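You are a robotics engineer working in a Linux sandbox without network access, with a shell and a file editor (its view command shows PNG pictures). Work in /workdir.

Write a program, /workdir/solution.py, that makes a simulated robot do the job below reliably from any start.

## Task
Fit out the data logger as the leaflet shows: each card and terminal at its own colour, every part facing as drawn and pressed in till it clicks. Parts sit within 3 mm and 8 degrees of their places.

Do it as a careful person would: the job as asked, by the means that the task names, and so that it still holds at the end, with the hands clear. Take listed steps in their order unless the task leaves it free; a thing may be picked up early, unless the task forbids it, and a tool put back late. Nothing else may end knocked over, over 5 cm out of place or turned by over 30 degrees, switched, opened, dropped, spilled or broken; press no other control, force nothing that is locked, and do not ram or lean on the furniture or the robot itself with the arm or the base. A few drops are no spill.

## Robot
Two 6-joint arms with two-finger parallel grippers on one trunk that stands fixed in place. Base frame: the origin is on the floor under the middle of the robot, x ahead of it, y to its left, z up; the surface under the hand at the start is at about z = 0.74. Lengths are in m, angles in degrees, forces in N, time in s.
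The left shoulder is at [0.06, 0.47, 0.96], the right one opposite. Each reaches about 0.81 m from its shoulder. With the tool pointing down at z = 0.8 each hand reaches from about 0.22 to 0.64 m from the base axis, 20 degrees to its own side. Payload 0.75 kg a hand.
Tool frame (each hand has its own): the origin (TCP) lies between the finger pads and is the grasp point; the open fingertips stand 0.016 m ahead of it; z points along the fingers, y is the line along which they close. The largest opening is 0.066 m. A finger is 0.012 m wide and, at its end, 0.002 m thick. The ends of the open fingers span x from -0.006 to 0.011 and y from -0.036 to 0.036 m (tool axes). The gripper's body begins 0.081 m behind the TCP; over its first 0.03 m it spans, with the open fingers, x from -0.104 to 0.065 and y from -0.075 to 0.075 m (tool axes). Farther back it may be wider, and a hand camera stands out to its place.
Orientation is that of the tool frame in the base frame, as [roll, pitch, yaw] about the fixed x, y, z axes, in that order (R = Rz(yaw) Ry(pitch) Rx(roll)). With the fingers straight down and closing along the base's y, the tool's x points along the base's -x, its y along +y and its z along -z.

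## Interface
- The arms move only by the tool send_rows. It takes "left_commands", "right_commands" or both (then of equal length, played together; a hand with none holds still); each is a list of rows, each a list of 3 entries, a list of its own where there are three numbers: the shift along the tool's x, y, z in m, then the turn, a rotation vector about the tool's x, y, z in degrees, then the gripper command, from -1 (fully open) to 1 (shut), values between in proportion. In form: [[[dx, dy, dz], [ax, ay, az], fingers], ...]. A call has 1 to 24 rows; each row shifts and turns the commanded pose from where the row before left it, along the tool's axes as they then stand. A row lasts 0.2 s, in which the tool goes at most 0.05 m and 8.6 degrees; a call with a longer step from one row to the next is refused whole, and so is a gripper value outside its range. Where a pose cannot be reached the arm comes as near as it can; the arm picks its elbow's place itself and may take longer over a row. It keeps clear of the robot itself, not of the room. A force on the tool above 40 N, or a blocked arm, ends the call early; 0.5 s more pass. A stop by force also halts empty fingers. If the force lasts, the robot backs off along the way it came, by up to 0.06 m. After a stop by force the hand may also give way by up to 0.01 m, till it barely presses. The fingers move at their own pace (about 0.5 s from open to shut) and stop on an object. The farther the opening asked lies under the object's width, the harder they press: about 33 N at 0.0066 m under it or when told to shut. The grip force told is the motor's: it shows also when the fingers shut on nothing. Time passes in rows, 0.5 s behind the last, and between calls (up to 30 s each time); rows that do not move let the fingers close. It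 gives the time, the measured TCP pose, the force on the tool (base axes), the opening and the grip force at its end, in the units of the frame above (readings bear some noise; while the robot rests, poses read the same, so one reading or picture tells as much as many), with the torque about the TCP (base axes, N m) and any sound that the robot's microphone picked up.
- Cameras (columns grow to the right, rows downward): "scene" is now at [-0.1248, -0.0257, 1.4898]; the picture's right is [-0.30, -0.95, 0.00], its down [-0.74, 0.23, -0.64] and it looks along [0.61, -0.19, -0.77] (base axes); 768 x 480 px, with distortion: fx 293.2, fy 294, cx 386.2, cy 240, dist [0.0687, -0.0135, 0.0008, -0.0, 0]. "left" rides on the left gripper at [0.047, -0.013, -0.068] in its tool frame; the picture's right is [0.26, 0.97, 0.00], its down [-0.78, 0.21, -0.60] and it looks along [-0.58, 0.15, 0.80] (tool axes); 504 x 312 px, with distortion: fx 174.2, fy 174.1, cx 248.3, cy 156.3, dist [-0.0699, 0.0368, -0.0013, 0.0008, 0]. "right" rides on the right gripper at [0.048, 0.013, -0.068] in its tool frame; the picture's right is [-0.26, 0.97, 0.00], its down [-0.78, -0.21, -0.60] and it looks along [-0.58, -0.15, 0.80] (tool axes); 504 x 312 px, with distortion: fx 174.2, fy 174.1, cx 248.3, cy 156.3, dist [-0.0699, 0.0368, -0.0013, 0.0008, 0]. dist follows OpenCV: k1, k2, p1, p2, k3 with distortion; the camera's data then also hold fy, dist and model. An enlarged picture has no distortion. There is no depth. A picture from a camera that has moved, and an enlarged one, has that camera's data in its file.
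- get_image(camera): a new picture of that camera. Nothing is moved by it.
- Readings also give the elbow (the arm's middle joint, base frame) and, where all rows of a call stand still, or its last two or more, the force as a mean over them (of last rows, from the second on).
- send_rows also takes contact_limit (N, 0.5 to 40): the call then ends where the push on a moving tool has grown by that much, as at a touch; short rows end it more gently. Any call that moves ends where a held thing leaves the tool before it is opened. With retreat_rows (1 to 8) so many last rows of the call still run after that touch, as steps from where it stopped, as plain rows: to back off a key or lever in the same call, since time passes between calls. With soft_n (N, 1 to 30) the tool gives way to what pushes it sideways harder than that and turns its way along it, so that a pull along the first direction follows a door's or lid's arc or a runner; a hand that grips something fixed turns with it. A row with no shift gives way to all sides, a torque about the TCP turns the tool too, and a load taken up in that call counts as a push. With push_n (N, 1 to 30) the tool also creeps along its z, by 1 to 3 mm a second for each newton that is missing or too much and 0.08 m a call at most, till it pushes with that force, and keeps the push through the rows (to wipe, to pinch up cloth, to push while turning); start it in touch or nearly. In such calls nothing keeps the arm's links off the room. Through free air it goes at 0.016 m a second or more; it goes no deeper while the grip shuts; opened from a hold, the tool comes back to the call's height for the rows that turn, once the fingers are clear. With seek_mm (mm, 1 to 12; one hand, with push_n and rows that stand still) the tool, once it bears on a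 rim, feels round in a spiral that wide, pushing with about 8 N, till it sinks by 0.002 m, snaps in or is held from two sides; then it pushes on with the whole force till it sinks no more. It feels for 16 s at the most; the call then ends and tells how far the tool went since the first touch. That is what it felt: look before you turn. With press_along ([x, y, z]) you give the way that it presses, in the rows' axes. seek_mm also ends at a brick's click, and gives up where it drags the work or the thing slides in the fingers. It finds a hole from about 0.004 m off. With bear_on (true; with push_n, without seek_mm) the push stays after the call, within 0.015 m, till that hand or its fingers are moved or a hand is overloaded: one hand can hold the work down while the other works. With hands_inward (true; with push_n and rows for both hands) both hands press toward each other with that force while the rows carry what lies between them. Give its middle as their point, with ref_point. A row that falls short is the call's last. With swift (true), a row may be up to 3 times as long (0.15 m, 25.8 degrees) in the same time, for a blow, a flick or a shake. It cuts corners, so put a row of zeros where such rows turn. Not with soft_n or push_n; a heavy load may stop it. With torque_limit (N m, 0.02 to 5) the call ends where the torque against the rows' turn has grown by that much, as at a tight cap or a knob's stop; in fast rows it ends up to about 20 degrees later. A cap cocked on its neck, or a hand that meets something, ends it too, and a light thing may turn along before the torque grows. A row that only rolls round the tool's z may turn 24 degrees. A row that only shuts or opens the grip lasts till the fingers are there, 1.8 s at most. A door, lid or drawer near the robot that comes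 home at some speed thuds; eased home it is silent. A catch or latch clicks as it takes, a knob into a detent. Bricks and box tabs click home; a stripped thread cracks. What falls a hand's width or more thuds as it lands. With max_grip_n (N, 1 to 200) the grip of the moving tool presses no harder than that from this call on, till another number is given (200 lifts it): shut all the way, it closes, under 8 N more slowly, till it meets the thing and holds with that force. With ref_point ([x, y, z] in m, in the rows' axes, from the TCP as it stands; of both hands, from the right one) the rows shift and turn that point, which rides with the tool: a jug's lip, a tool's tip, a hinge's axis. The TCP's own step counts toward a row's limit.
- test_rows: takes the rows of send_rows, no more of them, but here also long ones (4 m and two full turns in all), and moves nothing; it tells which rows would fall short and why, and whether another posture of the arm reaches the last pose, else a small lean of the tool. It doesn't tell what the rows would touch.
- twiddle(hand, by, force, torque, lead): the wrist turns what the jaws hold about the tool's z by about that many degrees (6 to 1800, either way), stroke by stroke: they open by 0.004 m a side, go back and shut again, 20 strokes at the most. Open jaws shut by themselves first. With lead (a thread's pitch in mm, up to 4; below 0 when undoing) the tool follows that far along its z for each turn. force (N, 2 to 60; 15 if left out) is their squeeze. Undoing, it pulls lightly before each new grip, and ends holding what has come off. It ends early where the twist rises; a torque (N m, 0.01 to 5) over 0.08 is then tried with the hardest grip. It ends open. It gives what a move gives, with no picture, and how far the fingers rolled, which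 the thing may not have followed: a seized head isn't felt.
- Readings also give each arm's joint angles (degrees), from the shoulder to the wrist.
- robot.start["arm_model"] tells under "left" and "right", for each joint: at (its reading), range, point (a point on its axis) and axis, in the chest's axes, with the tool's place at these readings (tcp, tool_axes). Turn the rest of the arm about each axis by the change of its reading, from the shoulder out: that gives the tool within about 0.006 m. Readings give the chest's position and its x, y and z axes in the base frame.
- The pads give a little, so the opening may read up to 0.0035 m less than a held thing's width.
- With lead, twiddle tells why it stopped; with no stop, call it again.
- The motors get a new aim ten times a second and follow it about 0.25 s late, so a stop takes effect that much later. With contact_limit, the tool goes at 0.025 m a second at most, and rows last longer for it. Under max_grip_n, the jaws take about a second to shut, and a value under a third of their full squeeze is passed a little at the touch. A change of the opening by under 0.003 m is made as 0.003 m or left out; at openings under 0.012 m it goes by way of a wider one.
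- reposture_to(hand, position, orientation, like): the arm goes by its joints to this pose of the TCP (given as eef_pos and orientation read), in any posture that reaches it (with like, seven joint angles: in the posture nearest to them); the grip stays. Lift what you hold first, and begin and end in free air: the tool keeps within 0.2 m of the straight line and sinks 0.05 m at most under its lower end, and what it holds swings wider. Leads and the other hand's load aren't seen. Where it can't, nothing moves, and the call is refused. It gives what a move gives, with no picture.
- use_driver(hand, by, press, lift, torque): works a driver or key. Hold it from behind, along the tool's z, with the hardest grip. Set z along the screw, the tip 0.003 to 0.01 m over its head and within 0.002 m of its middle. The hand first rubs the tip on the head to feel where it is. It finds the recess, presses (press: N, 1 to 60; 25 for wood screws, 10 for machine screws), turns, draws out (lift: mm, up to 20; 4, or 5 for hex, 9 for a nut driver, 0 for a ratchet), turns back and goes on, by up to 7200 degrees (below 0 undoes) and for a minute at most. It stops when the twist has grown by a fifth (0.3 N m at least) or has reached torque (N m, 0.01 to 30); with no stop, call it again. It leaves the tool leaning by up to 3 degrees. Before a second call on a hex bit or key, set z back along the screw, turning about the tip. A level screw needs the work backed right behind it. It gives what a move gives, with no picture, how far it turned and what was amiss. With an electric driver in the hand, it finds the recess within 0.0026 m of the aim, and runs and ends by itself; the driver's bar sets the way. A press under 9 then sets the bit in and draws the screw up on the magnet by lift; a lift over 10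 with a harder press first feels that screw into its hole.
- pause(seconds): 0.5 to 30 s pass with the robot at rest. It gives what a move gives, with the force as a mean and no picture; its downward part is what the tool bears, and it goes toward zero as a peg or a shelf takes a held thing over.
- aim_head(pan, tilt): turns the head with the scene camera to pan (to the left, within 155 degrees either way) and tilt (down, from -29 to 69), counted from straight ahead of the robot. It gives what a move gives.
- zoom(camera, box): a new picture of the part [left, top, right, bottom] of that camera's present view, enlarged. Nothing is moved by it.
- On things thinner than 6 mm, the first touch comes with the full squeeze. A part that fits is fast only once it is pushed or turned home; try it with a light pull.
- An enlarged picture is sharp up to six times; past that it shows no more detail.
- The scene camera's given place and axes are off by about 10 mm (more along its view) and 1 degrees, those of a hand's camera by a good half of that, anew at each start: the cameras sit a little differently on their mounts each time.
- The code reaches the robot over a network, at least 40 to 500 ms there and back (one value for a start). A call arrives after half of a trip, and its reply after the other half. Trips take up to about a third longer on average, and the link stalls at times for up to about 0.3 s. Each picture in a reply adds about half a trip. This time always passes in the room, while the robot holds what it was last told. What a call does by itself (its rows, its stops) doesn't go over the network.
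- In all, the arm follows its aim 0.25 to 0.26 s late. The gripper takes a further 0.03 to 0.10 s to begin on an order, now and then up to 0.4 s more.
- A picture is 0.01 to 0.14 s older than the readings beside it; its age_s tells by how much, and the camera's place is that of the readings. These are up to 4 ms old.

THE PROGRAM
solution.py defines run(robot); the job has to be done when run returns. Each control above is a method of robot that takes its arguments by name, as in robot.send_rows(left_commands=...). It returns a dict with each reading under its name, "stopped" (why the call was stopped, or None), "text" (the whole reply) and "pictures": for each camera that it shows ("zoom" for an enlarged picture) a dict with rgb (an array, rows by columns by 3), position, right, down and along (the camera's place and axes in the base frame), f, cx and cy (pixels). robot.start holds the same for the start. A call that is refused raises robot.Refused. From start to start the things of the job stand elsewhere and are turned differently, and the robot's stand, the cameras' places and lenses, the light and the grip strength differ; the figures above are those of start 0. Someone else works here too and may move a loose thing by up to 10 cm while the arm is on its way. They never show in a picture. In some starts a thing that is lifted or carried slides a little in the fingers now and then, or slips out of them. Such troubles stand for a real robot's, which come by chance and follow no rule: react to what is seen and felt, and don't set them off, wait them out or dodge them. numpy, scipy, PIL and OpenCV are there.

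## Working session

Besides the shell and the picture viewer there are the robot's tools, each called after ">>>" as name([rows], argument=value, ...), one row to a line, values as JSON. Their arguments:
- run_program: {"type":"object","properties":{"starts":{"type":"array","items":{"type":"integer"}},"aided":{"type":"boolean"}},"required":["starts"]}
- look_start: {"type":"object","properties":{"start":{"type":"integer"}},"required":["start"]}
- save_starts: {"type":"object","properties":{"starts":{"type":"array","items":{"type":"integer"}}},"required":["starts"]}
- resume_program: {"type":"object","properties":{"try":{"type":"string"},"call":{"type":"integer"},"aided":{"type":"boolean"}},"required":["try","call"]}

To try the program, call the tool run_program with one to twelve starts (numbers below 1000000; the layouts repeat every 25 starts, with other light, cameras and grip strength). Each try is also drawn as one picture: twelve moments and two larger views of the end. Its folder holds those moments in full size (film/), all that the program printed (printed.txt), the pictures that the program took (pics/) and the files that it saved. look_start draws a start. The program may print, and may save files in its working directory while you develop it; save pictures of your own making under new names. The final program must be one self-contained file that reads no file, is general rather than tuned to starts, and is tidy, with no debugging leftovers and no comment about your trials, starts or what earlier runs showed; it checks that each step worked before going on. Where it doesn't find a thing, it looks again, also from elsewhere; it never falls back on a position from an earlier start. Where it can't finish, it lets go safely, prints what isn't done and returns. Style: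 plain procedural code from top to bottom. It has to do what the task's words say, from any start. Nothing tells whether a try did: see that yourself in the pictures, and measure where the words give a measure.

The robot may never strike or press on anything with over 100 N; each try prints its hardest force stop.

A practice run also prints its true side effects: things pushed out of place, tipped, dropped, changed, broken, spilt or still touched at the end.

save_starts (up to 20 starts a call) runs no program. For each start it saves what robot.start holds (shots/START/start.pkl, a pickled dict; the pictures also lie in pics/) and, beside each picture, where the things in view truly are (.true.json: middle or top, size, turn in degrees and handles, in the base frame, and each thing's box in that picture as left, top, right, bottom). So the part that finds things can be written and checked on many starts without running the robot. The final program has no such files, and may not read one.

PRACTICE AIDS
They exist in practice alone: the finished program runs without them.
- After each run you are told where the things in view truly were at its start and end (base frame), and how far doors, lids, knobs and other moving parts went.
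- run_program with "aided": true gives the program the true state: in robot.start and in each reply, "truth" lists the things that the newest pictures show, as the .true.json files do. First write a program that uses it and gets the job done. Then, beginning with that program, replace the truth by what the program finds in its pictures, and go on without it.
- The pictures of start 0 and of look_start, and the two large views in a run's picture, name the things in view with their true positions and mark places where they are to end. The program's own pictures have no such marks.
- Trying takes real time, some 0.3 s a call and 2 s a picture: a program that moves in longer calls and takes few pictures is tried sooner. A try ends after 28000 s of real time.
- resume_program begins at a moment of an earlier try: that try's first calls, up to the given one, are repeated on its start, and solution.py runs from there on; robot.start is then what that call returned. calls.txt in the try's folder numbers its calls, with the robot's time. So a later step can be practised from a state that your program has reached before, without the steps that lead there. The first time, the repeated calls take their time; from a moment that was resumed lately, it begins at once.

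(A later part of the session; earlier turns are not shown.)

```bash
cd /workdir/src; cat a_shapes.py b_things.py c_vision.py
```

```text
"""Fits out the data logger: four cards, the retainer, the radio and three terminals.

Every thing is known by its shape and is found by laying that shape's edges on the cameras' pictures. A planner
chooses the hand and the grip, and sets a part down on the way where no single grip serves. Lengths are in mm,
angles in degrees, poses are 4 x 4 matrices in the base frame.
"""
from itertools import product

import cv2
import numpy as np
from numpy.linalg import inv, norm
from scipy.spatial import cKDTree
from scipy.spatial.transform import Rotation

RANDOM = np.random.default_rng(0)


# ---------------------------------------------------------------- poses

def pose(R=np.eye(3), p=(0, 0, 0)):
    T = np.tile(np.eye(4), np.shape(R)[:-2] + (1, 1))
    T[..., :3, :3] = R
    T[..., :3, 3] = p
    return T


def shift(x=0.0, y=0.0, z=0.0):
    return pose(p=(x, y, z))


def spin(axis, angle):
    """A turn, or many, about one coordinate axis."""
    a = np.radians(angle)
    i, j = (axis + 1) % 3, (axis + 2) % 3
    T = np.tile(np.eye(4), np.shape(a) + (1, 1))
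    T[..., i, i] = T[..., j, j] = np.cos(a)
    T[..., j, i], T[..., i, j] = np.sin(a), -np.sin(a)
    return T


def turn_of(T):
    return Rotation.from_matrix(T[..., :3, :3]).as_rotvec(degrees=True)


def nudged(T, x, pivot):
    """T shifted by x[:3] and turned by x[3:] about the pivot, for one x or many."""
    R = Rotation.from_rotvec(x[..., 3:], degrees=True).as_matrix()
    return pose(R, pivot + x[..., :3] - R @ pivot) @ T


def apply(T, P):
    P = np.asarray(P, float)
    moved_points = P @ np.swapaxes(T[..., :3, :3], -1, -2)
    return moved_points + (T[..., None, :3, 3] if T.ndim > 2 and P.ndim > 1 else T[..., :3, 3])


def unit(v):
    return v / np.maximum(norm(v, axis=-1, keepdims=True), 1e-12)


def first_of(row):
    return row[0]


def doubt(sizes, axes=np.eye(4)):
    """The covariance of a shift and a turn that are uncertain by these sizes along the given axes."""
    R = np.kron(np.eye(2), axes[:3, :3])
    return R @ np.diag(np.square(sizes)) @ R.T


# ---------------------------------------------------------------- shapes

def ring(x0, x1, y0, y1, z, r=0.0):
    """A rectangle at height z, anticlockwise, with corners of radius r."""
    if r == 0:
        return np.array([[x1, y1, z], [x0, y1, z], [x0, y0, z], [x1, y0, z]], float)
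    corners = [(x1 - r, y1 - r), (x0 + r, y1 - r), (x0 + r, y0 + r), (x1 - r, y0 + r)]
    return np.array([[x + r * np.cos(a), y + r * np.sin(a), z] for k, (x, y) in enumerate(corners)
                     for a in np.radians(90 * k + np.arange(0, 91, 30))])


def circle(x, y, z, r):
    a = np.radians(np.arange(0, 360, 22.5))
    return np.c_[x + r * np.cos(a), y + r * np.sin(a), np.full(len(a), z)]


def loft(*rings):
    """A convex solid through rings of equally many corners, given from the bottom up."""
    V = np.array(rings, float)
    W = np.roll(V, -1, 1)
    side = unit(np.cross(W[1:] - V[:-1], V[1:] - W[:-1]))
    caps = unit(np.cross(V, W).sum(1)[[0, -1]]) * [[-1], [1]]
    n = V.shape[1]
    around = np.concatenate([np.tile(caps[0], (1, n, 1)), side, np.tile(caps[1], (1, n, 1))])
    edges = np.concatenate([np.stack([V, W, around[:-1], around[1:]], 2).reshape(-1, 4, 3),
                            np.stack([V[:-1], V[1:], np.roll(side, 1, 1), side], 2).reshape(-1, 4, 3)])
    normals = np.r_[side.reshape(-1, 3), caps]
    corners = V.reshape(-1, 3)
    return dict(edges=edges, sharp=(edges[:, 2] * edges[:, 3]).sum(1) < 0.8, corners=corners,
                planes=np.c_[normals, -(normals @ corners.T).max(1)])


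def box(x0, x1, y0, y1, z0, z1, r=0.0):
    return loft(ring(x0, x1, y0, y1, z0, r), ring(x0, x1, y0, y1, z1, r))


def rod(x, y, r, z0, z1):
    return loft(circle(x, y, z0, r), circle(x, y, z1, r))


def pebble(x0, x1, y0, y1, z0, z1, r):
    """A box with all its edges rounded."""
    steps = [(r - r * np.sin(a), r - r * np.cos(a)) for a in np.radians([10, 37, 63, 90])]
    levels = [(z0 + dz, e) for e, dz in steps] + [(z1 - dz, e) for e, dz in steps[::-1]]
    return loft(*[ring(x0 + e, x1 - e, y0 + e, y1 - e, z, r - e) for z, e in levels])


def line(points, normal=(0, 0, 1)):
    """A line through the points that is seen from the side of the normal and hides nothing."""
    V = np.array(points, float)
    n = np.tile(normal, (len(V) - 1, 1))
    return dict(edges=np.stack([V[:-1], V[1:], n, n], 1), sharp=np.ones(len(n), bool), corners=V, planes=None)


def mark(outline):
    """An outline drawn on a top face. Its short normal keeps it out of grazing views."""
    return line(np.r_[outline, outline[:1]], (0, 0, 0.1))


def moved(shapes, T):
    out = []
    for s in shapes:
        edges = s['edges'] @ T[:3, :3].T
        edges[:, :2] += T[:3, 3]
        planes = None if s['planes'] is None else s['planes'] @ inv(T)
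        out.append(dict(s, edges=edges, corners=apply(T, s['corners']), planes=planes))
    return out


def wall(x0, x1, y0, y1, z0, z1, cut_x, cut_y):
    """A box whose top is bevelled at x1 and at y0."""
    return loft(ring(x0, x1, y0, y1, z0), ring(x0, x1, y0, y1, z1 - cut_x - cut_y),
                ring(x0, x1 - cut_x, y0 + cut_y, y1, z1))


def pocket(x, y, hx, hy, thick, z0, z1, lead, cheek=None):
    """Walls with a lead-in round an opening of half sizes hx, hy; with cheek, the long sides are only stubs."""
    spans = [(-hx, hx)] if cheek is None else [(-hx, cheek - hx), (hx - cheek, hx)]
    walls = [wall(-hx - thick, -hx, -hy - thick, hy + thick, z0, z1, lead, 0)]
    walls += [wall(a, b, hy, hy + thick, z0, z1, 0, lead) for a, b in spans]
    return moved(walls + moved(walls, spin(2, 180)), shift(x, y))


# ---------------------------------------------------------------- the things of the job
# The chassis' frame has its origin on the jig under the middle of the chassis, x to the rear and y to the left.

TABLE = 740.0
JIG = 8.0
BOARD = 21.6
TIP = np.array([2.6, 0, 16])  # the middle of the fingertips in the tool's frame
PADS = np.array([2.6, 0, 9])  # where the fingers bear on what they hold
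SLOTS = {'power card': 62, 'processor card': 34, 'input card': 6, 'memory card': -22}
RACK = (142, 182, 222, 262)
SOCKETS = {'two way terminal': (2, 62), 'three way terminal': (3, 18), 'four way terminal': (4, -34)}
# The logarithms of red and of blue against green, beside those of the grey jig.
TINTS = {'table': (-0.27, 0.23), 'power card': (0.95, 0), 'processor card': (0.23, 0.65), 'input card': (-0.68, -0.38),
         'memory card': (0.2, -1.1), 'card retainer': (0.02, -0.04), 'radio module': (-0.52, 0.5),
         'two way terminal': (0.6, -0.75), 'three way terminal': (-0.57, -0.54), 'four way terminal': (0, -0.02)}


def fixture_shapes():
    """The jig with its rack, and the empty chassis on it."""
    shapes = [box(-128, 111.5, -300, 300, -JIG, 0, 10), box(-68, 68, -100, 100, 0, 20, 5),
              box(-65, 65, -96.5, 96.5, 20, BOARD, 4), box(-47, -37, -81, -71, BOARD, 23)]
    rim = [box(-72.5, -69.5, -104.4, 104.4, 0, 4.2), box(-69.5, 69.5, -104.4, -101.4, 0, 4.2)]
    shapes += rim + moved(rim, spin(2, 180))
    shapes += [mark(circle(x, y, BOARD, 2.4)) for x in (-59, 59) for y in (-91, 91)]
    for y in SLOTS.values():
        shapes += [box(-29, -21, y - 8, y + 8, BOARD, 22.6)] + pocket(30, y, 15.5, 1.3, 3, BOARD, 28.6, 1.2)
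        shapes += pocket(20, y, 35.25, 1.3, 4, BOARD, 51.7, 2, 4.75)
    for y in RACK:
        shapes += pocket(0, y, 35.25, 1.3, 4, 0, 22, 2, 4.75)
    for y in (86, -46):
        shapes += [rod(44, y, 5, BOARD, 82.1), loft(circle(44, y, 82.1, 2.5), circle(44, y, 88.3, 2.5),
                                                    circle(44, y, 89.3, 1.5))]
    for ways, y in SOCKETS.values():
        shapes += pocket(-50, y, 6.4, 3.75 * ways + 0.4, 2, BOARD, 29.3, 1)
    return shapes + pocket(28, -76, 15.4, 10.4, 2, BOARD, 26.8, 1)


def grips_across(axis, width, points, cost=0.0):
    """Tool poses in a part's frame that close along one of its axes with the fingertips at one of the points."""
    across = (spin(2, 90), np.eye(4), spin(0, 90))[axis]
    return [(shift(*p) @ across @ spin(1, angle) @ spin(2, flip) @ shift(*-TIP), width, cost)
            for p in points for angle in range(0, 360, 6) for flip in (0, 180)]


def resting(shapes, middle, up):
    """The pose in which a part lies on the plane z = 0 with that side up and its middle over the origin."""
    T = pose(Rotation.align_vectors([[0, 0, 1]], [unit(np.array(up, float))])[0].as_matrix()) @ shift(*-middle)
    return shift(z=-min(apply(T, s['corners'])[:, 2].min() for s in shapes)) @ T


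def make_part(name, shapes, middle, homes, depth, grips, ups, presses, catch=(0, 0, -1000)):
    """The first of the shapes has the part's colour. homes: where it may end. depth: how far it goes in. ups: the
    sides that can lie up. presses: where a finger presses it home. catch: where a push must aim not to wedge it.
    rough: the shapes by which it is looked for. twins: the turns that leave those the same, and that only its holes
    tell apart."""
    middle = np.array(middle, float)
    return dict(name=name, shapes=shapes, middle=middle, homes=homes, depth=depth, presses=presses, catch=catch,
                grips=np.array([g[0] for g in grips]), widths=np.array([g[1] for g in grips]),
                costs=np.array([g[2] for g in grips]), rests=[resting(shapes, middle, up) for up in ups],
                corners=np.concatenate([s['corners'] for s in shapes] + [[middle]]), rough=shapes, twins=[np.eye(4)],
                T=None, lodged=False, done=False, votes=[], margin=np.inf)


def make_card(name):
    shapes = [pebble(-28, 4, -7, 7, 56, 74, 2), box(-35, 35, -0.8, 0.8, 5.4, 60), box(-5, 25, -0.8, 0.8, 0, 5.4),
              mark(ring(-25.5, 1.5, -4, 4, 74.1))]
    grips = [grip for grip in grips_across(1, 14, [(-1, 0, 62)]) if grip[0][0, 2] > 0.1]
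    grips += grips_across(1, 14, [(-8, 0, 62)], 0.4) + grips_across(1, 14, [(-18, 0, 62)], 1.5)
    grips += grips_across(0, 32, [(-12, 0, 66)], 3.0)
    grips = [(G, width, cost + (G[2, 0] < 0)) for G, width, cost in grips]  # the camera sees it better from above
    return make_part(name, shapes, (-4, 0, 48), [shift(20, SLOTS[name], BOARD)], 24.7, grips,
                     [(0, 1, 0.1), (0, -1, 0.1)], [(-3, 0, 74)], (10, 0, 5))


def make_retainer():
    holes = [mark(circle(0, y, 10, 2.7)) for y in (-66, 66)]
    shapes = [box(-7, 7, -73, 73, 0, 10, 3)] + holes + moved(holes, shift(z=10) @ spin(1, 180))
    turns = [np.eye(4)] + [shift(z=5) @ spin(axis, 180) @ shift(z=-5) for axis in range(3)]
    grips = sum((grips_across(0, 14, [(0, y, 5)], (y / 45) ** 2) for y in (-66, -54, -40, -20, 0, 20, 40, 54, 66)), [])
    return make_part('card retainer', shapes, (0, 0, 5), [shift(44, 20, 82.1) @ T for T in turns], 7.2, grips,
                     [(0, 0, 1), (1, 0, 0)], [(0, 0, 10), (0, -50, 10), (0, 50, 10)])


def make_radio():
    antenna = loft(circle(11, 0, 24.2, 2.9), circle(11, 0, 25.7, 3.9), circle(11, 0, 47, 3.9), circle(11, 0, 48.5, 2.9))
    shapes = [pebble(-18, 18, -12, 12, 7.3, 19.4, 2), box(-15, 15, -10, 10, 0, 7.3), box(-14, 4, -9, 9, 19.4, 20.4),
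              rod(11, 0, 2.9, 19.4, 24.2), antenna]
    grips = grips_across(0, 36, [(0, 0, 12.5)]) + grips_across(1, 24, [(0, 0, 12.5)])
    grips += grips_across(2, 20.4, [(-6, 0, 10.2)], 1.0)
    grips += [(shift(11, 0, z) @ spin(2, a) @ G, width, cost) for z in (35, 43) for a in range(0, 180, 10)
              for G, width, cost in grips_across(0, 8, [(0, 0, 0)], 5.0) if G[2, 2] < -0.3]
    return make_part('radio module', shapes, (0, 0, 12), [shift(28, -76, BOARD)], 5.2, grips,
                     [(0, 0, 1), (0, 1, 0), (0, -1, 0), (1, 0, 0), (-1, 0, 0)], [(-4, 0, 20.4)])


def make_terminal(name):
    ways, y = SOCKETS[name]
    w = 3.75 * ways
    shapes = [loft(ring(-5.3, 5.3, 0.7 - w, w - 0.7, 0), ring(-6, 6, -w, w, 0.7), ring(-6, 6, -w, w, 20)),
              box(-4, 6, -w, w, 20, 23)]
    for s in shapes:
        real = (s['edges'][:, :2, 2] != 20).any(1) | (s['edges'][:, :2, 0] < 0).all(1)
        s.update(edges=s['edges'][real], sharp=s['sharp'][real])
    holes = []
    for place in 7.5 * np.arange(ways) - w + 3.75:
        holes += [mark(circle(1, place, 23, 2.65))] + moved([mark(ring(10.8, 14.1, place - 1.5, place + 1.5, 6))], spin(1, -90))
    grips = grips_across(1, 2 * w, [(0, 0, 14)]) + grips_across(0, 12, [(0, 0, 14)], 0.5)
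    grips += grips_across(2, 23, [(0.5, 0, 11.5)], 0.5)
    part = make_part(name, shapes + holes, (0, 0, 11.5), [shift(-50, y, BOARD)], 7.7, grips,
                     [(0, 0, 1), (1, 0, 0), (0, 1, 0)], [(1, 0, 23)])
    turns = [spin(0, a) @ spin(2, b) for a in range(0, 360, 90 if ways == 3 else 180) for b in (0, 180)]
    return dict(part, rough=[box(-6, 6, -w, w, 0, 23)], holes=holes, twins=shift(z=11.5) @ turns @ shift(z=-11.5))


FIXTURE = fixture_shapes()
PARTS = [make_card(name) for name in reversed(SLOTS)] + [make_retainer(), make_radio()]
PARTS += [make_terminal(name) for name in SOCKETS]
CARD_PLACES = np.array([shift(y=y) for y in RACK] + [shift(20, y, BOARD + 6) for y in SLOTS.values()])  # unclicked
WORLD = {'chassis': None, 'scene': np.eye(4), 'clicks': 0}


def standing_shapes(but=None):
    """In the chassis' frame: the fixture and those parts that stand in it."""
    shapes = list(FIXTURE)
    for part in PARTS:
        if part is not but and part['lodged']:
            shapes += moved(part['shapes'], inv(WORLD['chassis']) @ part['T'])
    return shapes


def loose_shapes(but=None):
    return [s for part in PARTS if part is not but and part['T'] is not None and not part['lodged']
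            for s in moved(part['shapes'], part['T'])]


# ---------------------------------------------------------------- laying shapes on pictures

def camera_pose(picture):
    axes = np.c_[picture['right'], picture['down'], picture['along']]
    return pose(Rotation.from_matrix(axes).as_matrix(), np.array(picture['position']) * 1000)


def tone_of(rgb):
    return cv2.GaussianBlur(np.log(rgb.astype(np.float32) + 25), (0, 0), 0.8)


def tint_of(rgb):
    tone = np.log(cv2.GaussianBlur(rgb, (0, 0), 1).astype(np.float32) + 8)
    return tone[..., [0, 2]] - tone[..., 1:2]


def flow_of(tone, grain):
    """The edges at each pixel as a vector at twice their angle, of length near 1 where they are clear."""
    dx, dy = cv2.Sobel(tone, cv2.CV_32F, 1, 0) / 4, cv2.Sobel(tone, cv2.CV_32F, 0, 1) / 4
    xx, xy, yy = (dx * dx).sum(2), (dx * dy).sum(2), (dy * dy).sum(2)
    return (np.dstack([xx - yy, 2 * xy]) / (xx + yy + grain ** 2)[..., None]).astype(np.float32)


def make_view(camera, picture, T, cover=()):
    """An enlarged picture, taken from T with the shapes of cover in the way, made ready for finding edges."""
    rgb = np.ascontiguousarray(picture['rgb'])
    tone = tone_of(rgb)
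    grain = 2.0 * np.median(norm(tone[2:] - tone[:-2], axis=2)) + 0.01
    return dict(camera=camera, rgb=rgb, tone=tone, grain=grain, flow=flow_of(tone, 2 * grain), T=T, cover=list(cover),
                f=float(picture['f']), c=np.array([picture['cx'], picture['cy']], float))


def project(view, P):
    Q = apply(inv(view['T']), P)
    return Q[..., :2] / np.maximum(Q[..., 2:], 1e-3) * view['f'] + view['c']


def inside(view, uv, margin=4):
    height, width = view['rgb'].shape[:2]
    return (uv > margin).all(-1) & (uv < [width - 1 - margin, height - 1 - margin]).all(-1)


def sample(image, uv):
    flat = uv.astype(np.float32).reshape(-1, uv.shape[-2], 2)
    out = cv2.remap(image, flat, None, cv2.INTER_LINEAR, borderMode=cv2.BORDER_REPLICATE)
    return out.reshape(uv.shape[:-1] + image.shape[2:])


def hidden(P, eye, shapes):
    """Which of the points P lie behind or in one of the solids, seen from the eye."""
    out = np.zeros(len(P), bool)
    ray = P - eye
    length = norm(ray, axis=1)
    for s in shapes:
        if s['planes'] is None:
            continue
        low, high = s['corners'].min(0), s['corners'].max(0)
        middle = (low + high) / 2 - eye
        along = np.clip(ray @ middle / length ** 2, 0, 1)
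        near = np.flatnonzero(~out & (norm(along[:, None] * ray - middle, axis=1) < norm(high - low) / 2))
        if len(near):
            a = s['planes'][:, :3] @ eye + s['planes'][:, 3] + 0.01
            b = ray[near] @ s['planes'][:, :3].T
            t = -a / np.where(np.abs(b) < 1e-9, 1e-9, b)
            out[near] = np.where(b <= -1e-9, t, 0).max(1).clip(0) < np.where(b > -1e-9, t, 1).min(1).clip(None, 1)
    return out


def edge_points(shapes, T, view, gap=5.0):
    """Points about gap pixels apart on the edges that the view shows of the shapes at T; their pixels and normals."""
    edges = np.concatenate([s['edges'] for s in shapes])
    sharp = np.concatenate([s['sharp'] for s in shapes])
    eye = apply(inv(T), view['T'][:3, 3])
    facing = (unit(eye - edges[:, 0])[:, None] * edges[:, 2:]).sum(2)
    index = np.flatnonzero(np.where(sharp, facing.max(1) > 0.03, facing[:, 0] * facing[:, 1] < 0))
    a, b = edges[index, 0], edges[index, 1]
    steps = norm(np.cross(b - a, unit(a + b - 2 * eye)), axis=1) * view['f'] / norm((a + b) / 2 - eye, axis=1) / gap
    marks = np.arange(0.5, steps.sum())
    k = np.searchsorted(np.cumsum(steps), marks)
    part = (np.cumsum(steps)[k] - marks) / steps[k]
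    P, way = a[k] + (b - a)[k] * part[:, None], unit(b - a)[k]
    uv = project(view, apply(T, P))
    keep = np.flatnonzero(inside(view, uv))
    lifted = P[keep] + 0.3 * unit(eye - P[keep])
    keep = keep[~hidden(lifted, eye, shapes) & ~hidden(apply(T, lifted), view['T'][:3, 3], view['cover'])]
    tangent = unit(project(view, apply(T, P[keep] + 0.1 * way[keep])) - uv[keep])
    view['last'] = index[k][keep], part[keep]  #D
    return P[keep], uv[keep], tangent[:, ::-1] * [1, -1]


def find_edges(view, uv, normal, reach):
    """For each point the offsets along its normal of the steps in colour near it, and how clear they are."""
    offsets = np.arange(-reach - 2, reach + 2.1, 1.0)
    across = uv[:, None] + offsets[:, None] * normal[:, None]
    along = normal[:, None, ::-1] * [1, -1]
    profile = sum(sample(view['tone'], across + k * along) for k in (-2, -1, 0, 1, 2)) / 5
    slope = norm(profile[:, 2:] - profile[:, :-2], axis=2)
    a, b, c = slope[:, :-2], slope[:, 1:-1], slope[:, 2:]
    peak = (b >= a) & (b > c)
    place = offsets[2:-2] + np.where(peak, 0.5 * (c - a) / np.maximum(2 * b - a - c, 1e-6), 0)
    clear = peak * b ** 3 / (b ** 3 + view['grain'] ** 3)
    return place, clear * (0.5 + 0.5 * b / (b + 4 * view['grain']))


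def fit(shapes, T, views, spread, pivot, x, reaches=(6, 3)):
    """Refines the nudge x of T till the shapes' edges lie on those of the views.

    Gives the nudge, the share of the edges that were found, and the information matrix."""
    prior = inv(spread)
    score, H = 0.0, prior
    for reach in reaches:
        sets = [(view, *edge_points(shapes, nudged(T, x, pivot), view)) for view in views]
        sets = [(view, P, uv, normal, *find_edges(view, uv, normal, reach)) for view, P, uv, normal in sets
                if len(P) > 8]
        if not sets:
            return x, 0.0, prior
        for blur in np.geomspace(reach / 2, max(0.8, reach / 6), 6):
            H, g, hits = prior.copy(), -prior @ x, []
            for view, P, first, normal, place, clear in sets:
                X = apply(nudged(T, x, pivot), P)
                uv = project(view, X)
                gaps = place - ((uv - first) * normal).sum(1)[:, None]
                pulls = clear * np.exp(-0.5 * (gaps / blur) ** 2)
                total = pulls.sum(1)
                gap, weight = (pulls * gaps).sum(1) / (total + 1e-9), total / (total + 0.15) / (3 * blur ** 2)
                depth = (X - view['T'][:3, 3]) @ view['T'][:3, 2]
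                d = np.c_[normal * view['f'], -((uv - view['c']) * normal).sum(1)] @ view['T'][:3, :3].T
                J = np.c_[d, np.radians(np.cross(X - pivot - x[:3], d))] / depth[:, None]
                H += J.T @ (J * weight[:, None])
                g += J.T @ (gap * weight)
                hits.append(pulls.max(1))
            x = x + np.linalg.solve(H, g)
            score = np.concatenate(hits).mean()
    return x, score, H


def edge_hits(view, uv, normal):
    """How well the view shows an edge at each of these pixels."""
    place, clear = find_edges(view, uv, normal, 2)
    return (clear * np.exp(-0.5 * place ** 2)).max(1)


def evidence(shapes, T, view):
    """How many more of the shapes' edge points the view shows than it lacks, roughly."""
    _, uv, normal = edge_points(shapes, T, view, 2.0)
    return (edge_hits(view, uv, normal) - 0.3).sum() if len(uv) > 7 else 0.0


def agreement(shapes, T, view):
    """How well a close view shows the shapes at T, by those edges that it would not show without them.

    The edges of their main direction count for no more than the rest."""
    _, uv, normal = edge_points(shapes, T, view, 2.0)
    shown = len(uv) / (len(edge_points(shapes, T, dict(view, cover=[]), 2.0)[0]) + 1)
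    fresh = view['known'].query(np.c_[uv, 2 * doubled(normal)])[0] > 2.2
    if fresh.sum() < 25:
        return 0.0
    hits, ways = edge_hits(view, uv[fresh], normal[fresh]), doubled(normal[fresh])
    alike = ways @ ways.T > 0.7
    main = alike[alike.sum(1).argmax()]
    return np.sqrt(hits[main].sum() * hits[~main].sum() / (main.sum() + 2) / ((~main).sum() + 2)) * min(0.4 + shown, 1)


def doubled(normal):
    """Directions in the form of a view's flow, in which opposite ones are the same."""
    return np.c_[normal[:, 0] ** 2 - normal[:, 1] ** 2, 2 * normal[:, 0] * normal[:, 1]].astype(np.float32)


def locate(shapes, T, views, spread, pivot, count=4000):
    """Searches the poses near T, within the covariance spread about the pivot, for the one that the views show."""
    sets = []
    for view in views:
        P, uv, normal = edge_points(shapes, T, view, 3.0)
        chosen = RANDOM.permutation(len(P))[:160]
        if len(P) > 8:
            sets.append((view, P[chosen], doubled(normal[chosen])))
    if not sets:
        return dict(T=T, x=np.zeros(6), score=0.0, merit=0.0, H=inv(spread))
    root = np.linalg.cholesky(spread)
    view, P, _ = sets[0]
    trial = project(view, apply(nudged(T, RANDOM.normal(size=(50, 6)) @ root.T, pivot), P))
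    scatter = np.median(norm(trial - np.median(trial, 0), axis=2))
    best = np.zeros((1, 6))
    for size, keep in ((1.3, 60), (0.4, 30), (0.15, count)):
        Z = best[RANDOM.integers(len(best), size=count)] + size * RANDOM.normal(size=(count, 6))
        poses, blur = nudged(T, Z @ root.T, pivot), float(np.clip(size * scatter / 6, 1.2, 8))
        merit = sum((sample(cv2.GaussianBlur(view['flow'], (0, 0), blur), project(view, apply(poses, P))) * way)
                    .sum(2).mean(1) for view, P, way in sets)
        best = Z[np.argsort(-merit * np.exp(-0.004 * (Z ** 2).sum(1)))[:keep]]
    pixels = project(sets[0][0], apply(nudged(T, best[:400] @ root.T, pivot), sets[0][1]))
    fresh, results = np.ones(len(pixels), bool), [fit(shapes, T, views, spread, pivot, np.zeros(6))]
    while fresh.any() and len(results) < 4:
        k = fresh.argmax()
        fresh &= norm(pixels - pixels[k], axis=2).mean(1) > 3
        results.append(fit(shapes, T, views, spread, pivot, root @ best[k]))
    merit, x, score, H = max(((r[1] - 0.002 * r[0] @ inv(spread) @ r[0], *r) for r in results), key=first_of)
    return dict(T=nudged(T, x, pivot), x=x, score=score, merit=merit, H=H)
```

```bash
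cd /workdir/src; cat d_arms.py e_see.py
```

```text
# ---------------------------------------------------------------- the arms

SIDE = {'left': 1, 'right': -1}
LOW = np.array([-175, -104, 12, -175, 0, -175])
HIGH = np.array([175, 70, 178, 175, 126, 175])
SAG = np.array([0, -1.1, -0.45, 0, 0, 0])  # how far the command must lead each joint against its weight
STICTION = np.array([0.04, 0.6, 0.2, 0.0, 0.05, 0.0])  # and how much farther to set it going
STIFFNESS = np.array([5.5, 5.1, 4.8, 1.1, 2.3, 0.7])  # N m a degree
ARMS = {hand: dict(grip=-1.0, slack=np.zeros(6), adrift=True, held=None, error=np.zeros(9),
                   doubt=np.diag(np.square([1.5, 1.5, 2, 2.5, 2.5, 2.5, 10, 10, 5]))) for hand in SIDE}


def frames(hand, q):
    """The frames of the six joints and of the tool, for one set of joint angles or many."""
    q, s = np.asarray(q, float), SIDE[hand]
    waist = shift(60, 470 * s, 960) @ spin(2, -s * q[..., 0])
    shoulder = waist @ spin(1, q[..., 1])
    elbow = shoulder @ shift(60, 0, 300) @ spin(1, q[..., 2])
    forearm = elbow @ shift(z=300) @ spin(2, -s * q[..., 3])
    wrist = forearm @ spin(1, q[..., 4])
    roll = wrist @ spin(2, -s * q[..., 5])
    return waist, shoulder, elbow, forearm, wrist, roll, roll @ shift(z=199.7)


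def jacobian(hand, point=(0, 0, 0)):
    """The shift of a point of the tool, and the tool's turn, for each degree of each joint."""
    F, s = frames(hand, ARMS[hand]['q'] + ARMS[hand]['error'][:6]), SIDE[hand]
    axes = np.array([-s * F[k][:3, 2] if k in (0, 3, 5) else F[k][:3, 1] for k in range(6)])
    levers = np.array([apply(F[6], point) - F[k][:3, 3] for k in range(6)])
    return np.r_[np.radians(np.cross(axes, levers)).T, axes.T]


def solve_joints(hand, T):
    """The joint angles that put an ideal arm's tool at T; where that is too far, the arm is stretched."""
    s = SIDE[hand]
    d = T[..., :3, 3] - 199.7 * T[..., :3, 2] - [60, 470 * s, 960]
    upper, offset = np.hypot(60, 300), np.arctan2(60, 300)
    cosine = ((d ** 2).sum(-1) - upper ** 2 - 300 ** 2) / (600 * upper)
    bend = np.arccos(cosine.clip(-1, 1))
    lift = np.arctan2(np.hypot(d[..., 0], d[..., 1]), d[..., 2])
    lift = lift - np.arctan2(300 * np.sin(bend), upper + 300 * np.cos(bend))
    heading = np.arctan2(d[..., 1], d[..., 0])
    R = spin(1, -np.degrees(lift + bend)) @ spin(2, -np.degrees(heading)) @ T
    return np.degrees(np.stack([-s * heading, lift - offset, bend + offset, -s * np.arctan2(R[..., 1, 2], R[..., 0, 2]),
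                                np.arccos(R[..., 2, 2].clip(-1, 1)), -s * np.arctan2(R[..., 2, 1], -R[..., 2, 0])], -1))


def tool_at(hand, q):
    """Where the tool truly is when the joints read q, by what the hand's camera has shown of the arm's errors."""
    error = ARMS[hand]['error']
    return shift(*error[6:]) @ frames(hand, q + error[:6])[6]


def joints_for(hand, T):
    """What the joints read when the tool truly is at T."""
    error = ARMS[hand]['error']
    q = solve_joints(hand, shift(*-error[6:]) @ T) - error[:6]
    return (q + 180) % 360 - 180


def tool_now(hand):
    return tool_at(hand, ARMS[hand]['q'])


def tool_doubt(hand):
    """How the tool's true pose hangs on the arm's errors, and how uncertain it therefore is."""
    J = np.c_[jacobian(hand), np.eye(6)[:, :3]]
    return J, J @ ARMS[hand]['doubt'] @ J.T + doubt([0.3, 0.3, 0.3, 0.1, 0.1, 0.1])


def leaning(heading, lean, flip=0):
    """The tool pointing down and leaning toward the heading; with a flip of 180 its camera is on the upper side."""
    return spin(2, heading) @ spin(1, 180 - np.asarray(lean, float)) @ spin(2, flip)


def note_reply(reply):
    """Takes in the readings. The farther an arm has gone, the less its known errors hold."""
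    drift = np.diag(np.square([0.02, 0.03, 0.04, 0.07, 0.06, 0.07, 0.1, 0.1, 0.1]))
    for hand, arm in ARMS.items():
        turn = Rotation.from_euler('xyz', reply[hand + '_orientation'], degrees=True).as_matrix()
        T = pose(turn, np.array(reply[hand + '_eef_pos']) * 1000)
        q = solve_joints(hand, T)
        way = min(np.abs(q - arm.get('q', q)).max(), 40.0)
        arm.update(read=T, q=q, width=reply[hand + '_gripper_width'] * 1000, force=np.array(reply[hand + '_force']))
        if np.trace(tool_doubt(hand)[1][:3, :3]) < 36:
            arm['doubt'] = arm['doubt'] + drift * way
    WORLD['clicks'] += 'snap' in str(reply.get('heard'))
    if reply.get('heard'): print('  heard', reply['heard'])  #D
    return reply


def slack_for(hand, q, step, slack=0.0):
    """How far the command must lead the joints at q for that step. The shoulder sticks the more the more it lifts."""
    F = frames(hand, q)
    lifting = max(norm((F[4] - F[0])[:2, 3]) - 270, 0) / 385
    return np.clip(slack + 8 * step, -STICTION - [0, lifting, 0, 0, 0, 0], STICTION)


def jump(robot, hand, q):
    """Goes by the joints to q, which also makes the commanded pose known; or by rows. Tells whether it got there."""
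    arm = ARMS[hand]
    slack = slack_for(hand, q, q - arm['q'])
    T = frames(hand, np.maximum(q + SAG + slack, LOW + 4))[6]
    angles = Rotation.from_matrix(T[:3, :3]).as_euler('xyz', degrees=True)
    try:
        reply = note_reply(robot.reposture_to(hand=hand, position=(T[:3, 3] / 1000).tolist(),
                                              orientation=angles.tolist(), like=np.insert(q, 2, 0).tolist()))
    except robot.Refused:
        print('  refused', hand, arm['q'].round(), q.round(), sys.exc_info()[1])  #D
        arm['slack'] = slack
        return not arm['adrift'] and send(robot, hand, [q + SAG + slack], 25)
    arm.update(aim=T, slack=slack, adrift=bool(reply['stopped']) or np.abs(q - arm['q'])[:3].max() > 4)
    if arm['adrift']: print('  jump stop', hand, q.round(), (q - arm['q']).round(1), arm['force'], reply['stopped'])  #D
    return not arm['adrift']


def anchor(robot, hand):
    """After a stop, which leaves the commanded pose unknown, commands the arm to stay where it is."""
    arm = ARMS[hand]
    if arm['adrift'] and not jump(robot, hand, arm['q']):
        arm.update(aim=arm['read'], adrift=False)


def between(hand, a, b, pace):
    """Joint angles from a to b, a left out, so close that the tool goes less than pace and 7.5 degrees at a time."""
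    T = frames(hand, np.linspace(a, b, 21))[6]
    D = inv(T[:-1]) @ T[1:]
    count = 20 * max(norm(D[:, :3, 3], axis=1).max() / pace, norm(turn_of(D), axis=1).max() / 7.5)
    return np.linspace(a, b, int(count) + 2)[1:]


def send(robot, hand, commands, pace=6.0, hold=1):
    """Commands the joints through these angles, by rows in whole tenths of a mm. Tells whether the arm kept up."""
    arm, rows = ARMS[hand], []
    for q in commands:
        for T in frames(hand, between(hand, solve_joints(hand, arm['aim']), np.maximum(q, LOW + 4), pace))[6]:
            step = inv(arm['aim']) @ T
            step[:3, 3] = step[:3, 3].round(1)
            rows.append([(step[:3, 3] / 1000).tolist(), turn_of(step).tolist(), arm['grip']])
            arm['aim'] = arm['aim'] @ step
    rows += [[[0, 0, 0], [0, 0, 0], arm['grip']]] * hold
    for k in range(0, len(rows), 24):
        reply = note_reply(robot.send_rows(**{hand + '_commands': rows[k:k + 24]}))
        if reply['stopped']:
            break
    JOINTS.append((hand, sys._getframe(1).f_code.co_name, sys._getframe(2).f_code.co_name, CALLS[0], len(rows), solve_joints(hand, arm['aim']), arm['q'], arm['force'], arm['held'] is not None, reply[hand + '_torque'], reply[hand + '_joint angles'], reply['t'], rows))  #D
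    arm['adrift'] = bool(reply['stopped']) or np.abs(solve_joints(hand, arm['aim']) - arm['q'])[:3].max() > 6
    if arm['adrift']: print('  stop', hand, arm['force'], (solve_joints(hand, arm['aim']) - arm['q']).round(1), reply['stopped'])  #D
    return not arm['adrift']


def glide(robot, hand, height):
    """Takes the tool straight up through free air, as far as the arm can follow."""
    anchor(robot, hand)
    arm, commands = ARMS[hand], []
    last = arm['q']
    for z in np.arange(5, height + 1, 5):
        q = joints_for(hand, shift(z=z) @ tool_now(hand))
        if np.abs(q - last).max() > 30 or (q < LOW + 6).any() or (q > HIGH + 10).any():
            break
        arm['slack'] = slack_for(hand, q, q - last, arm['slack'])
        commands.append(q + SAG + arm['slack'])
        last = q
    start = tool_now(hand)  #D
    send(robot, hand, commands, 8)
    print('  glid', height, (apply(tool_now(hand), TIP) - apply(start, TIP)).round(1), turn_of(tool_now(hand) @ inv(start)).round(1), arm['q'][2].round())  #D


def steer(robot, hand, T, points):
    """One small step that takes the points, which ride with the tool, toward their places at T.

    Shoulder and elbow stick when they turn back, so the other joints stand in for them where they can."""
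    anchor(robot, hand)
    arm, now, middle = ARMS[hand], tool_now(hand), np.mean(points, 0)
    x = np.r_[apply(T, middle) - apply(now, middle), turn_of(T @ inv(now))] * [0.6, 0.6, 1, 0.6, 0.6, 0.6]
    fineness = 1 / np.array([0.3, 0.3, 0.6] + [18 / max(norm(points - middle, axis=1).max(), 30)] * 3)
    A, b = jacobian(hand, middle) * fineness[:, None], x * fineness
    command, options = solve_joints(hand, arm['aim']), []
    arm['slack'][1] = min(arm['slack'][1], (command - arm['q'] - SAG)[1] + 0.3)
    for free in ([1, 1, 1, 1, 1, 1], [1, 0, 1, 1, 1, 1], [1, 1, 0, 1, 1, 1], [1, 0, 0, 1, 1, 1]):
        step = np.linalg.solve((A * free).T @ (A * free) + 0.2 * np.eye(6), (A * free).T @ b)
        options.append((((A @ step - b) ** 2).sum() + 5 * (step[1] < 0) + 5 * (step[2] * arm['slack'][2] < 0), step))
    step = min(options, key=first_of)[1]
    step = step / max(np.abs(step).max() / 4, 1)
    before, arm['slack'] = arm['slack'], slack_for(hand, arm['q'], step, arm['slack'])
    return send(robot, hand, [command + step + arm['slack'] - before])


def gap_to(hand, T, points):
    """How far the points that ride with the tool are off their plumb lines at T at worst, and how high the lowest is."""
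    gaps = apply(tool_now(hand), points) - apply(T, points)
    return norm(gaps[:, :2], axis=1).max(), gaps[:, 2].min()


def bearing(hand):
    """Whether something pushes the tool up with more than the joints' friction would feign."""
    return ARMS[hand]['force'][2] > 4.5


def sink(robot, hand, T, points, pace):
    """Lowers the points that ride with the tool to their places at T, or till it bears. Gives the height that is left."""
    behind, allowed = 0.0, 0.7
    for _ in range(50):
        off, high = gap_to(hand, T, points)
        off = max(off, norm(turn_of(T @ inv(tool_now(hand)))) - 0.6)
        if high < -1.5 or max(off, high) < allowed or behind > (1.5 if bearing(hand) else 10):
            break
        step = np.clip(high - off, 0.3, pace) * (high > -0.5)
        if not steer(robot, hand, shift(z=high - step) @ T, points):
            break
        gone = high - gap_to(hand, T, points)[1]
        trace('sink', hand, T, points)  #D
        behind = 0.0 if gone > max(step / 2, 0.5) else behind + step - gone
        allowed += 0.07 * (high < 2)
    return gap_to(hand, T, points)[1]


def feel(robot, hand, T, points):
    """Lowers the points to their places at T. Where they bear on a rim, it leads them round in a widening spiral."""
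    touches = 0
    for _ in range(25):
        high = gap_to(hand, T, points)[1]
        touches += bearing(hand)
        if high < 0.5 or touches > 12:
            break
        aside = circle(0, 0, 0, np.clip(touches / 4 - 0.5, 0, 2))[3 * touches % 16]
        if not steer(robot, hand, shift(*aside) @ shift(z=high - (0.2 if bearing(hand) else 1.8)) @ T, points):
            break
        trace('feel', hand, T, points)  #D


def relax(robot, hand):
    """Takes the load off the joints, so that the tool stays where it is when it lets go."""
    anchor(robot, hand)
    arm = ARMS[hand]
    arm['slack'] = np.zeros(6)
    send(robot, hand, [arm['q'] + SAG])


def slide(robot, hand, way, limit, point, shake=0.0, slant=(0, 0)):
    """Moves the tool up or down its plumb line by way, or till something clicks or withstands a force of limit.

    A command beyond an obstacle would push the soft arm aside. So where the tool is held up, each joint is wound up
    for its share of a push at the point, along that line or by slant aside of it, while a smaller force circles round
    to shake the part free. Tells whether it went all the way."""
    anchor(robot, hand)
    arm, start, clicks, up = ARMS[hand], tool_now(hand), WORLD['clicks'], np.sign(way)
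    arm['slack'] = slack_for(hand, arm['q'], joints_for(hand, shift(z=3 * up) @ start) - arm['q'])
    round_about = np.r_[circle(0, 0, 0, 1)[::2], [[1, 0, 0], [0, 0, 0]]]
    gone, moved_by, effort = 0.0, 2.0 * (up > 0), 0.0
    for _ in range(45):
        if gone > abs(way) - 1 or effort > limit or WORLD['clicks'] > clicks or norm(arm['force']) > 34:
            break
        step = np.clip(moved_by + 1, 0.5, min(3, abs(way) - gone))
        forces = effort * unit(np.r_[slant, up])[None]
        if shake and moved_by < 1 and effort < 22:
            forces = forces + min(shake * effort, 4) * round_about
        q = joints_for(hand, shift(z=up * (gone + step)) @ start) + SAG + arm['slack']
        if not send(robot, hand, q + np.degrees(forces @ jacobian(hand, point)[:3]) / 1000 / STIFFNESS):
            break
        moved_by = up * (apply(tool_now(hand), point) - apply(start, point))[2] - gone
        if VERBOSE: print('    slide', round(effort, 1), (apply(tool_now(hand), point) - apply(start, point)).round(1), turn_of(tool_now(hand) @ inv(start)).round(1), arm['force'])  #D
        gone += moved_by
        effort = max(effort + min(3 - 1.3 * moved_by, 3.5), 0)
    print('  slid', round(up * gone, 1), 'of', round(way, 1), 'effort', round(effort, 1), arm['force'], (apply(tool_now(hand), point) - apply(start, point))[:2].round(1))  #D
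    relax(robot, hand)
    return gone > abs(way) - 1


def set_fingers(robot, hand, opening):
    """Opens the fingers to that width, or shuts them with 0. Gives the width that they have come to."""
    anchor(robot, hand)
    ARMS[hand]['grip'] = float(np.clip(1 - opening / 33, -1, 1))
    send(robot, hand, [], hold=4)
    return ARMS[hand]['width']


def finger_shapes(width):
    """The fingers, each a wedge on a thick root, so far as they hide things from their hand's camera."""
    wedge, root = ((-27, 19, 4, 28, -40), (-3.3, 8.3, -0.5, 2.6, 16.7)), ((-28, 34, 7, 26, -60), (-27, 26, 6, 26, -42))
    return [loft(*[ring(x0, x1, *sorted([s * (width / 2 + inner), s * (width / 2 + outer)]), z)
                   for x0, x1, inner, outer, z in piece]) for piece in (wedge, root) for s in (-1, 1)]


def finger_outline(width):
    """The fingers' edges as their own hand's camera sees them."""
    edge = np.array([[13.7, 15.5, -15], [7.5, 1.76, 16], [7.5, 0, 16], [-2.3, 0, 16], [-18.8, 4.5, -30]])
    return [line(((edge + [0, width / 2, 0]) * [1, s, 1])[::s], (1, 0, 0)) for s in (-1, 1)]


# ---------------------------------------------------------------- looking

LENSES = {}
GREYS = {}


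def zoom(robot, camera, T, point, times):
    """An enlarged picture round the point, from the camera that is at T."""
    lens = LENSES[camera]
    Q = apply(inv(T), point)
    xy = Q[:2] / max(Q[2], 1e-3)
    r2 = min(xy @ xy, 2.0)
    middle = xy * (1 + lens['dist'][0] * r2 + lens['dist'][1] * r2 ** 2) * lens['f'] + [lens['cx'], lens['cy']]
    size = np.array(lens['rgb'].shape[1::-1])
    half = size / times / 2
    middle = np.clip(middle, half, size - half)
    return robot.zoom(camera=camera, box=np.r_[middle - half, middle + half].round().astype(int).tolist())['pictures']['zoom']


def hand_view(robot, hand, point, times):
    """A view of the point from the hand's camera, placed where that camera is believed to be."""
    arm = ARMS[hand]
    picture = zoom(robot, hand, tool_now(hand) @ arm['mount'], point, times)
    EXTRA.append((hand, CALLS[0], arm['read'], camera_pose(picture), arm['mount']))  #D
    return make_view(hand, picture, tool_now(hand) @ arm['mount'], moved(finger_shapes(arm['width']), tool_now(hand)))


def fit_mount(view, width):
    """Where the view was truly taken from, by the dark outline of the open fingers; after the score of that fit."""
    outline, eye, results = finger_outline(width), view['T'][:3, 3], []
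    P, _, normal = edge_points(outline, np.eye(4), view, 8)
    shifts = np.mgrid[-20:21:2, -20:21:2, -20:21:2].reshape(3, -1).T
    uv, grey = project(view, P + shifts[:, None]), view['tone'].mean(2)
    for brighter in (0.5, 0.8, 1.2):
        dark = cv2.GaussianBlur(np.minimum(grey, np.percentile(grey, 15) + brighter), (0, 0), 2.5)
        best = shifts[(sample(dark, uv - 5 * normal) - sample(dark, uv + 5 * normal)).mean(1).argmax()]
        x, score, _ = fit(outline, np.eye(4), [view], doubt([8] * 3 + [0.4] * 3), eye, np.r_[best, 0, 0, 0], (16, 8, 4))
        results.append((score, inv(nudged(np.eye(4), x, eye)) @ view['T']))
    print('  mount', view['camera'], (max(results, key=first_of)[1] - view['T'])[:3, 3].round(1), np.round([r[0] for r in results], 2))  #D
    return max(results, key=first_of)


def find_mount(robot, hand):
    """Finds where the hand's camera really sits. If the fingers do not stand out, it tries another background."""
    arm, results = ARMS[hand], []
    for roll in (0, -60, 60):
        jump(robot, hand, joints_for(hand, shift(310, 480 * SIDE[hand], 1030) @ leaning(0, 0, roll)))
        view = hand_view(robot, hand, apply(tool_now(hand), (2, 0, 5)), 1.7)
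        results.append(fit_mount(dict(view, T=arm['mount'], cover=[]), arm['width']))
        if results[-1][0] > 0.85:
            break
    arm['mount'] = max(results, key=first_of)[1]


def scene_view(robot, point, times):
    picture = zoom(robot, 'scene', WORLD['scene'] @ WORLD['head'], point, times)
    return make_view('scene', picture, WORLD['scene'] @ camera_pose(picture))


def note_grey(view):
    """Notes the tint in which the view's camera shows the grey jig."""
    P = apply(WORLD['chassis'], np.mgrid[-120:105:8, -290:290:8, 1:2].reshape(3, -1).T)
    uv = project(view, P[~hidden(P, view['T'][:3, 3], moved(standing_shapes(), WORLD['chassis']) + view['cover'])])
    if inside(view, uv).sum() > 50:
        GREYS[view['camera']] = np.median(sample(tint_of(view['rgb']), uv[None, inside(view, uv)])[0], 0)


def find_chassis(robot):
    """Finds the chassis with the scene camera, and that camera's error from the chassis' standing level."""
    shapes = FIXTURE + [s for y in RACK for s in moved(PARTS[0]['shapes'], shift(y=y))]
    for pan, tilt in ((-3, 48), (-20, 45), (15, 45)):
        robot.aim_head(pan=pan, tilt=tilt)
        WORLD['head'] = camera_pose(robot.get_image(camera='scene')['pictures']['scene'])
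        T = shift(540, 0, TABLE + JIG) @ shift(y=700 * np.tan(np.radians(pan)))
        view = scene_view(robot, T[:3, 3], 2.0)
        T = locate(shapes, T, [view], doubt([45, 70, 8, 1, 1, 6]), T[:3, 3], 25000)['T']
        views = [scene_view(robot, apply(T, (0, y, 20)), 4.5) for y in (-110, 140)]
        found = locate(shapes, T, views, doubt([5, 5, 5, 1, 1, 1]), T[:3, 3])
        print('  chassis', found['T'][:3, 3].round(1), turn_of(found['T']).round(1), round(found['score'], 2))  #D
        if found['score'] > 0.4:
            T, eye = found['T'], WORLD['head'][:3, 3]
            tilted = Rotation.align_vectors([[0, 0, 1]], [T[:3, 2]])[0].as_rotvec(degrees=True)
            level = nudged(np.eye(4), np.r_[0, 0, 0, 0.7 * tilted], eye)
            middle = apply(level, T[:3, 3])
            WORLD['chassis'] = shift(middle[0], middle[1], TABLE + JIG) @ spin(2, turn_of(T)[2])
            WORLD['scene'] = WORLD['chassis'] @ inv(T)
            note_grey(dict(view, T=WORLD['scene'] @ view['T']))
            return True
    return False


def track_chassis(robot):
    """Looks whether the jig, which stands loose, has been pushed aside, and takes along what is on it."""
    before = WORLD['chassis']
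    middle = before[:3, 3]
    view = dict(scene_view(robot, middle + [0, 20, 20], 4), cover=loose_shapes())
    found = dict(T=before, score=0.0)
    for way, turn, count in ((4, 1, 3000), (35, 5, 25000), (4, 1, 3000)):
        if found['score'] < 0.45:
            found = locate(standing_shapes(), found['T'], [view], doubt([way, way, 0.1, 0.03, 0.03, turn]), middle, count)
    x = np.r_[(found['T'] - before)[:2, 3], 0, 0, 0, turn_of(found['T'] @ inv(before))[2]]
    if found['score'] > 0.35 and norm(x * [1, 1, 0, 0, 0, 3]) > 1.5:
        print('  jig moved', x.round(1), round(found['score'], 2))  #D
        WORLD['chassis'] = nudged(before, x, middle)
        for part in PARTS:
            if part['T'] is not None and (np.abs(apply(inv(before), middle_of(part))[:2] + [8, 0]) < [120, 300]).all():
                part['T'] = nudged(part['T'], x, middle)
        for arm in ARMS.values():
            arm['doubt'][6:, 6:] += np.outer(x[:3], x[:3]) / max(norm(x[:3]) / 5, 1) ** 2


def take_bearings(robot, hand, point, but=None):
    """Corrects what is known of the arm's errors by where its camera sees the fixture round the point."""
    arm, view = ARMS[hand], hand_view(robot, hand, point, 1.6)
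    cover = loose_shapes(but)
    if arm['held']:
        cover += moved(arm['held']['shapes'], tool_now(hand) @ arm['hold'])
    shapes, covered = standing_shapes(but), dict(view, cover=view['cover'] + cover)
    if len(edge_points(shapes, WORLD['chassis'], covered)[0]) < 250:
        return False
    known = arm['doubt']
    for pushed in (0, 8):
        arm['doubt'] = known + np.diag([0, 0, 0, 0, 0, 0, 1, 1, 0.1]) * pushed ** 2
        J, spread = tool_doubt(hand)
        found = locate(shapes, WORLD['chassis'], [covered], spread, tool_now(hand)[:3, 3],
                       20000 if np.trace(spread) > 120 else 3000)
        print('  bearings', hand, found['x'].round(1), round(found['score'], 2), 'prior', np.sqrt(np.diag(spread)).round(1))  #D
        if found['score'] > 0.35:
            break
    else:
        arm['doubt'] = known
        return False
    if (np.abs(apply(inv(WORLD['chassis']), point)[:2]) < [68, 100]).all():  # the chassis has play in its jig
        shapes = [s for s in shapes if (np.abs(s['corners'][:, :2]) < [69, 101]).all()]
        x, _, H = fit(shapes, WORLD['chassis'], [covered], spread, tool_now(hand)[:3, 3], found['x'])
        if np.abs(x - found['x']).max() > 0.4: print('  chassis alone', (x - found['x']).round(1))  #D
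        found.update(T=nudged(WORLD['chassis'], x, tool_now(hand)[:3, 3]), H=H)
    if hand not in GREYS:
        note_grey(dict(view, T=WORLD['chassis'] @ inv(found['T']) @ view['T']))
    true = WORLD['chassis'] @ inv(found['T']) @ tool_now(hand)
    gain = arm['doubt'] @ J.T @ inv(J @ arm['doubt'] @ J.T)
    for _ in range(3):
        now = tool_now(hand)
        arm['error'] = arm['error'] + gain @ np.r_[true[:3, 3] - now[:3, 3], turn_of(true @ inv(now))]
    arm['doubt'] = arm['doubt'] - gain @ (J @ arm['doubt'] @ J.T - inv(found['H']) * 4 - doubt([0.3] * 3 + [0.15] * 3)) @ gain.T
    return True


def part_view(robot, camera, part, T):
    """A close view of the part at T, with the other things that may be in the way."""
    if camera == 'scene':
        view = scene_view(robot, middle_of(part, T), 6)
    else:
        eye = tool_now(camera) @ ARMS[camera]['mount']
        rays = unit(apply(inv(eye) @ T, part['corners']))
        middle = unit(rays.min(0) + rays.max(0))
        times = np.clip(0.75 * middle[2] ** 2 / (norm(rays - middle, axis=1).max() + 0.05), 1.2, 4)
        view = hand_view(robot, camera, apply(eye, 100 * middle), times)
    others = moved(standing_shapes(part), WORLD['chassis']) + loose_shapes(part)
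    _, uv, normal = edge_points(others, np.eye(4), view, 1.5)
    return dict(view, cover=view['cover'] + others[1:], known=cKDTree(np.c_[uv, 2 * doubled(normal)]))


def see_held(robot, hand):
    """Finds how the part sits in the fingers, between which it may have slid and swung. Tells whether it was seen.

    A pose farther from the last one has to fit clearly better."""
    arm = ARMS[hand]
    part, view = arm['held'], part_view(robot, hand, arm['held'], tool_now(hand) @ arm['hold'])
    tool = tool_now(hand)
    found = dict(score=0.0)
    for play in (0.2, 1, 3):
        spread = doubt(np.minimum(play, [9, 1, 9, 1, 9, 1]) * [1.5, 0.6, 1.5, 1.5, 3, 1.5], tool)
        trial = locate(part['shapes'], tool @ arm['hold'], [view], spread, apply(tool, TIP), int(2500 * play))
        for _ in range(3):
            if norm(trial['x']) > 1.5:
                again = locate(part['shapes'], trial['T'], [view], doubt([1, 0.3, 1, 0.5, 2, 0.5], tool), apply(tool, TIP), 800)
                trial = again if again['score'] > trial['score'] - 0.01 else dict(trial, x=np.zeros(6))
        print('  held', np.r_[apply(inv(tool) @ trial['T'] @ inv(arm['hold']), TIP) - TIP, turn_of(inv(tool) @ trial['T'] @ inv(arm['hold']))].round(1), round(trial['score'], 2))  #D
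        found = trial if trial['score'] > found['score'] + 0.03 else found
        if found['score'] > 0.6 and play >= 1:
            break
    if found['score'] > 0.4:
        arm['hold'] = inv(tool) @ found['T']
    return found['score'] > 0.4
```

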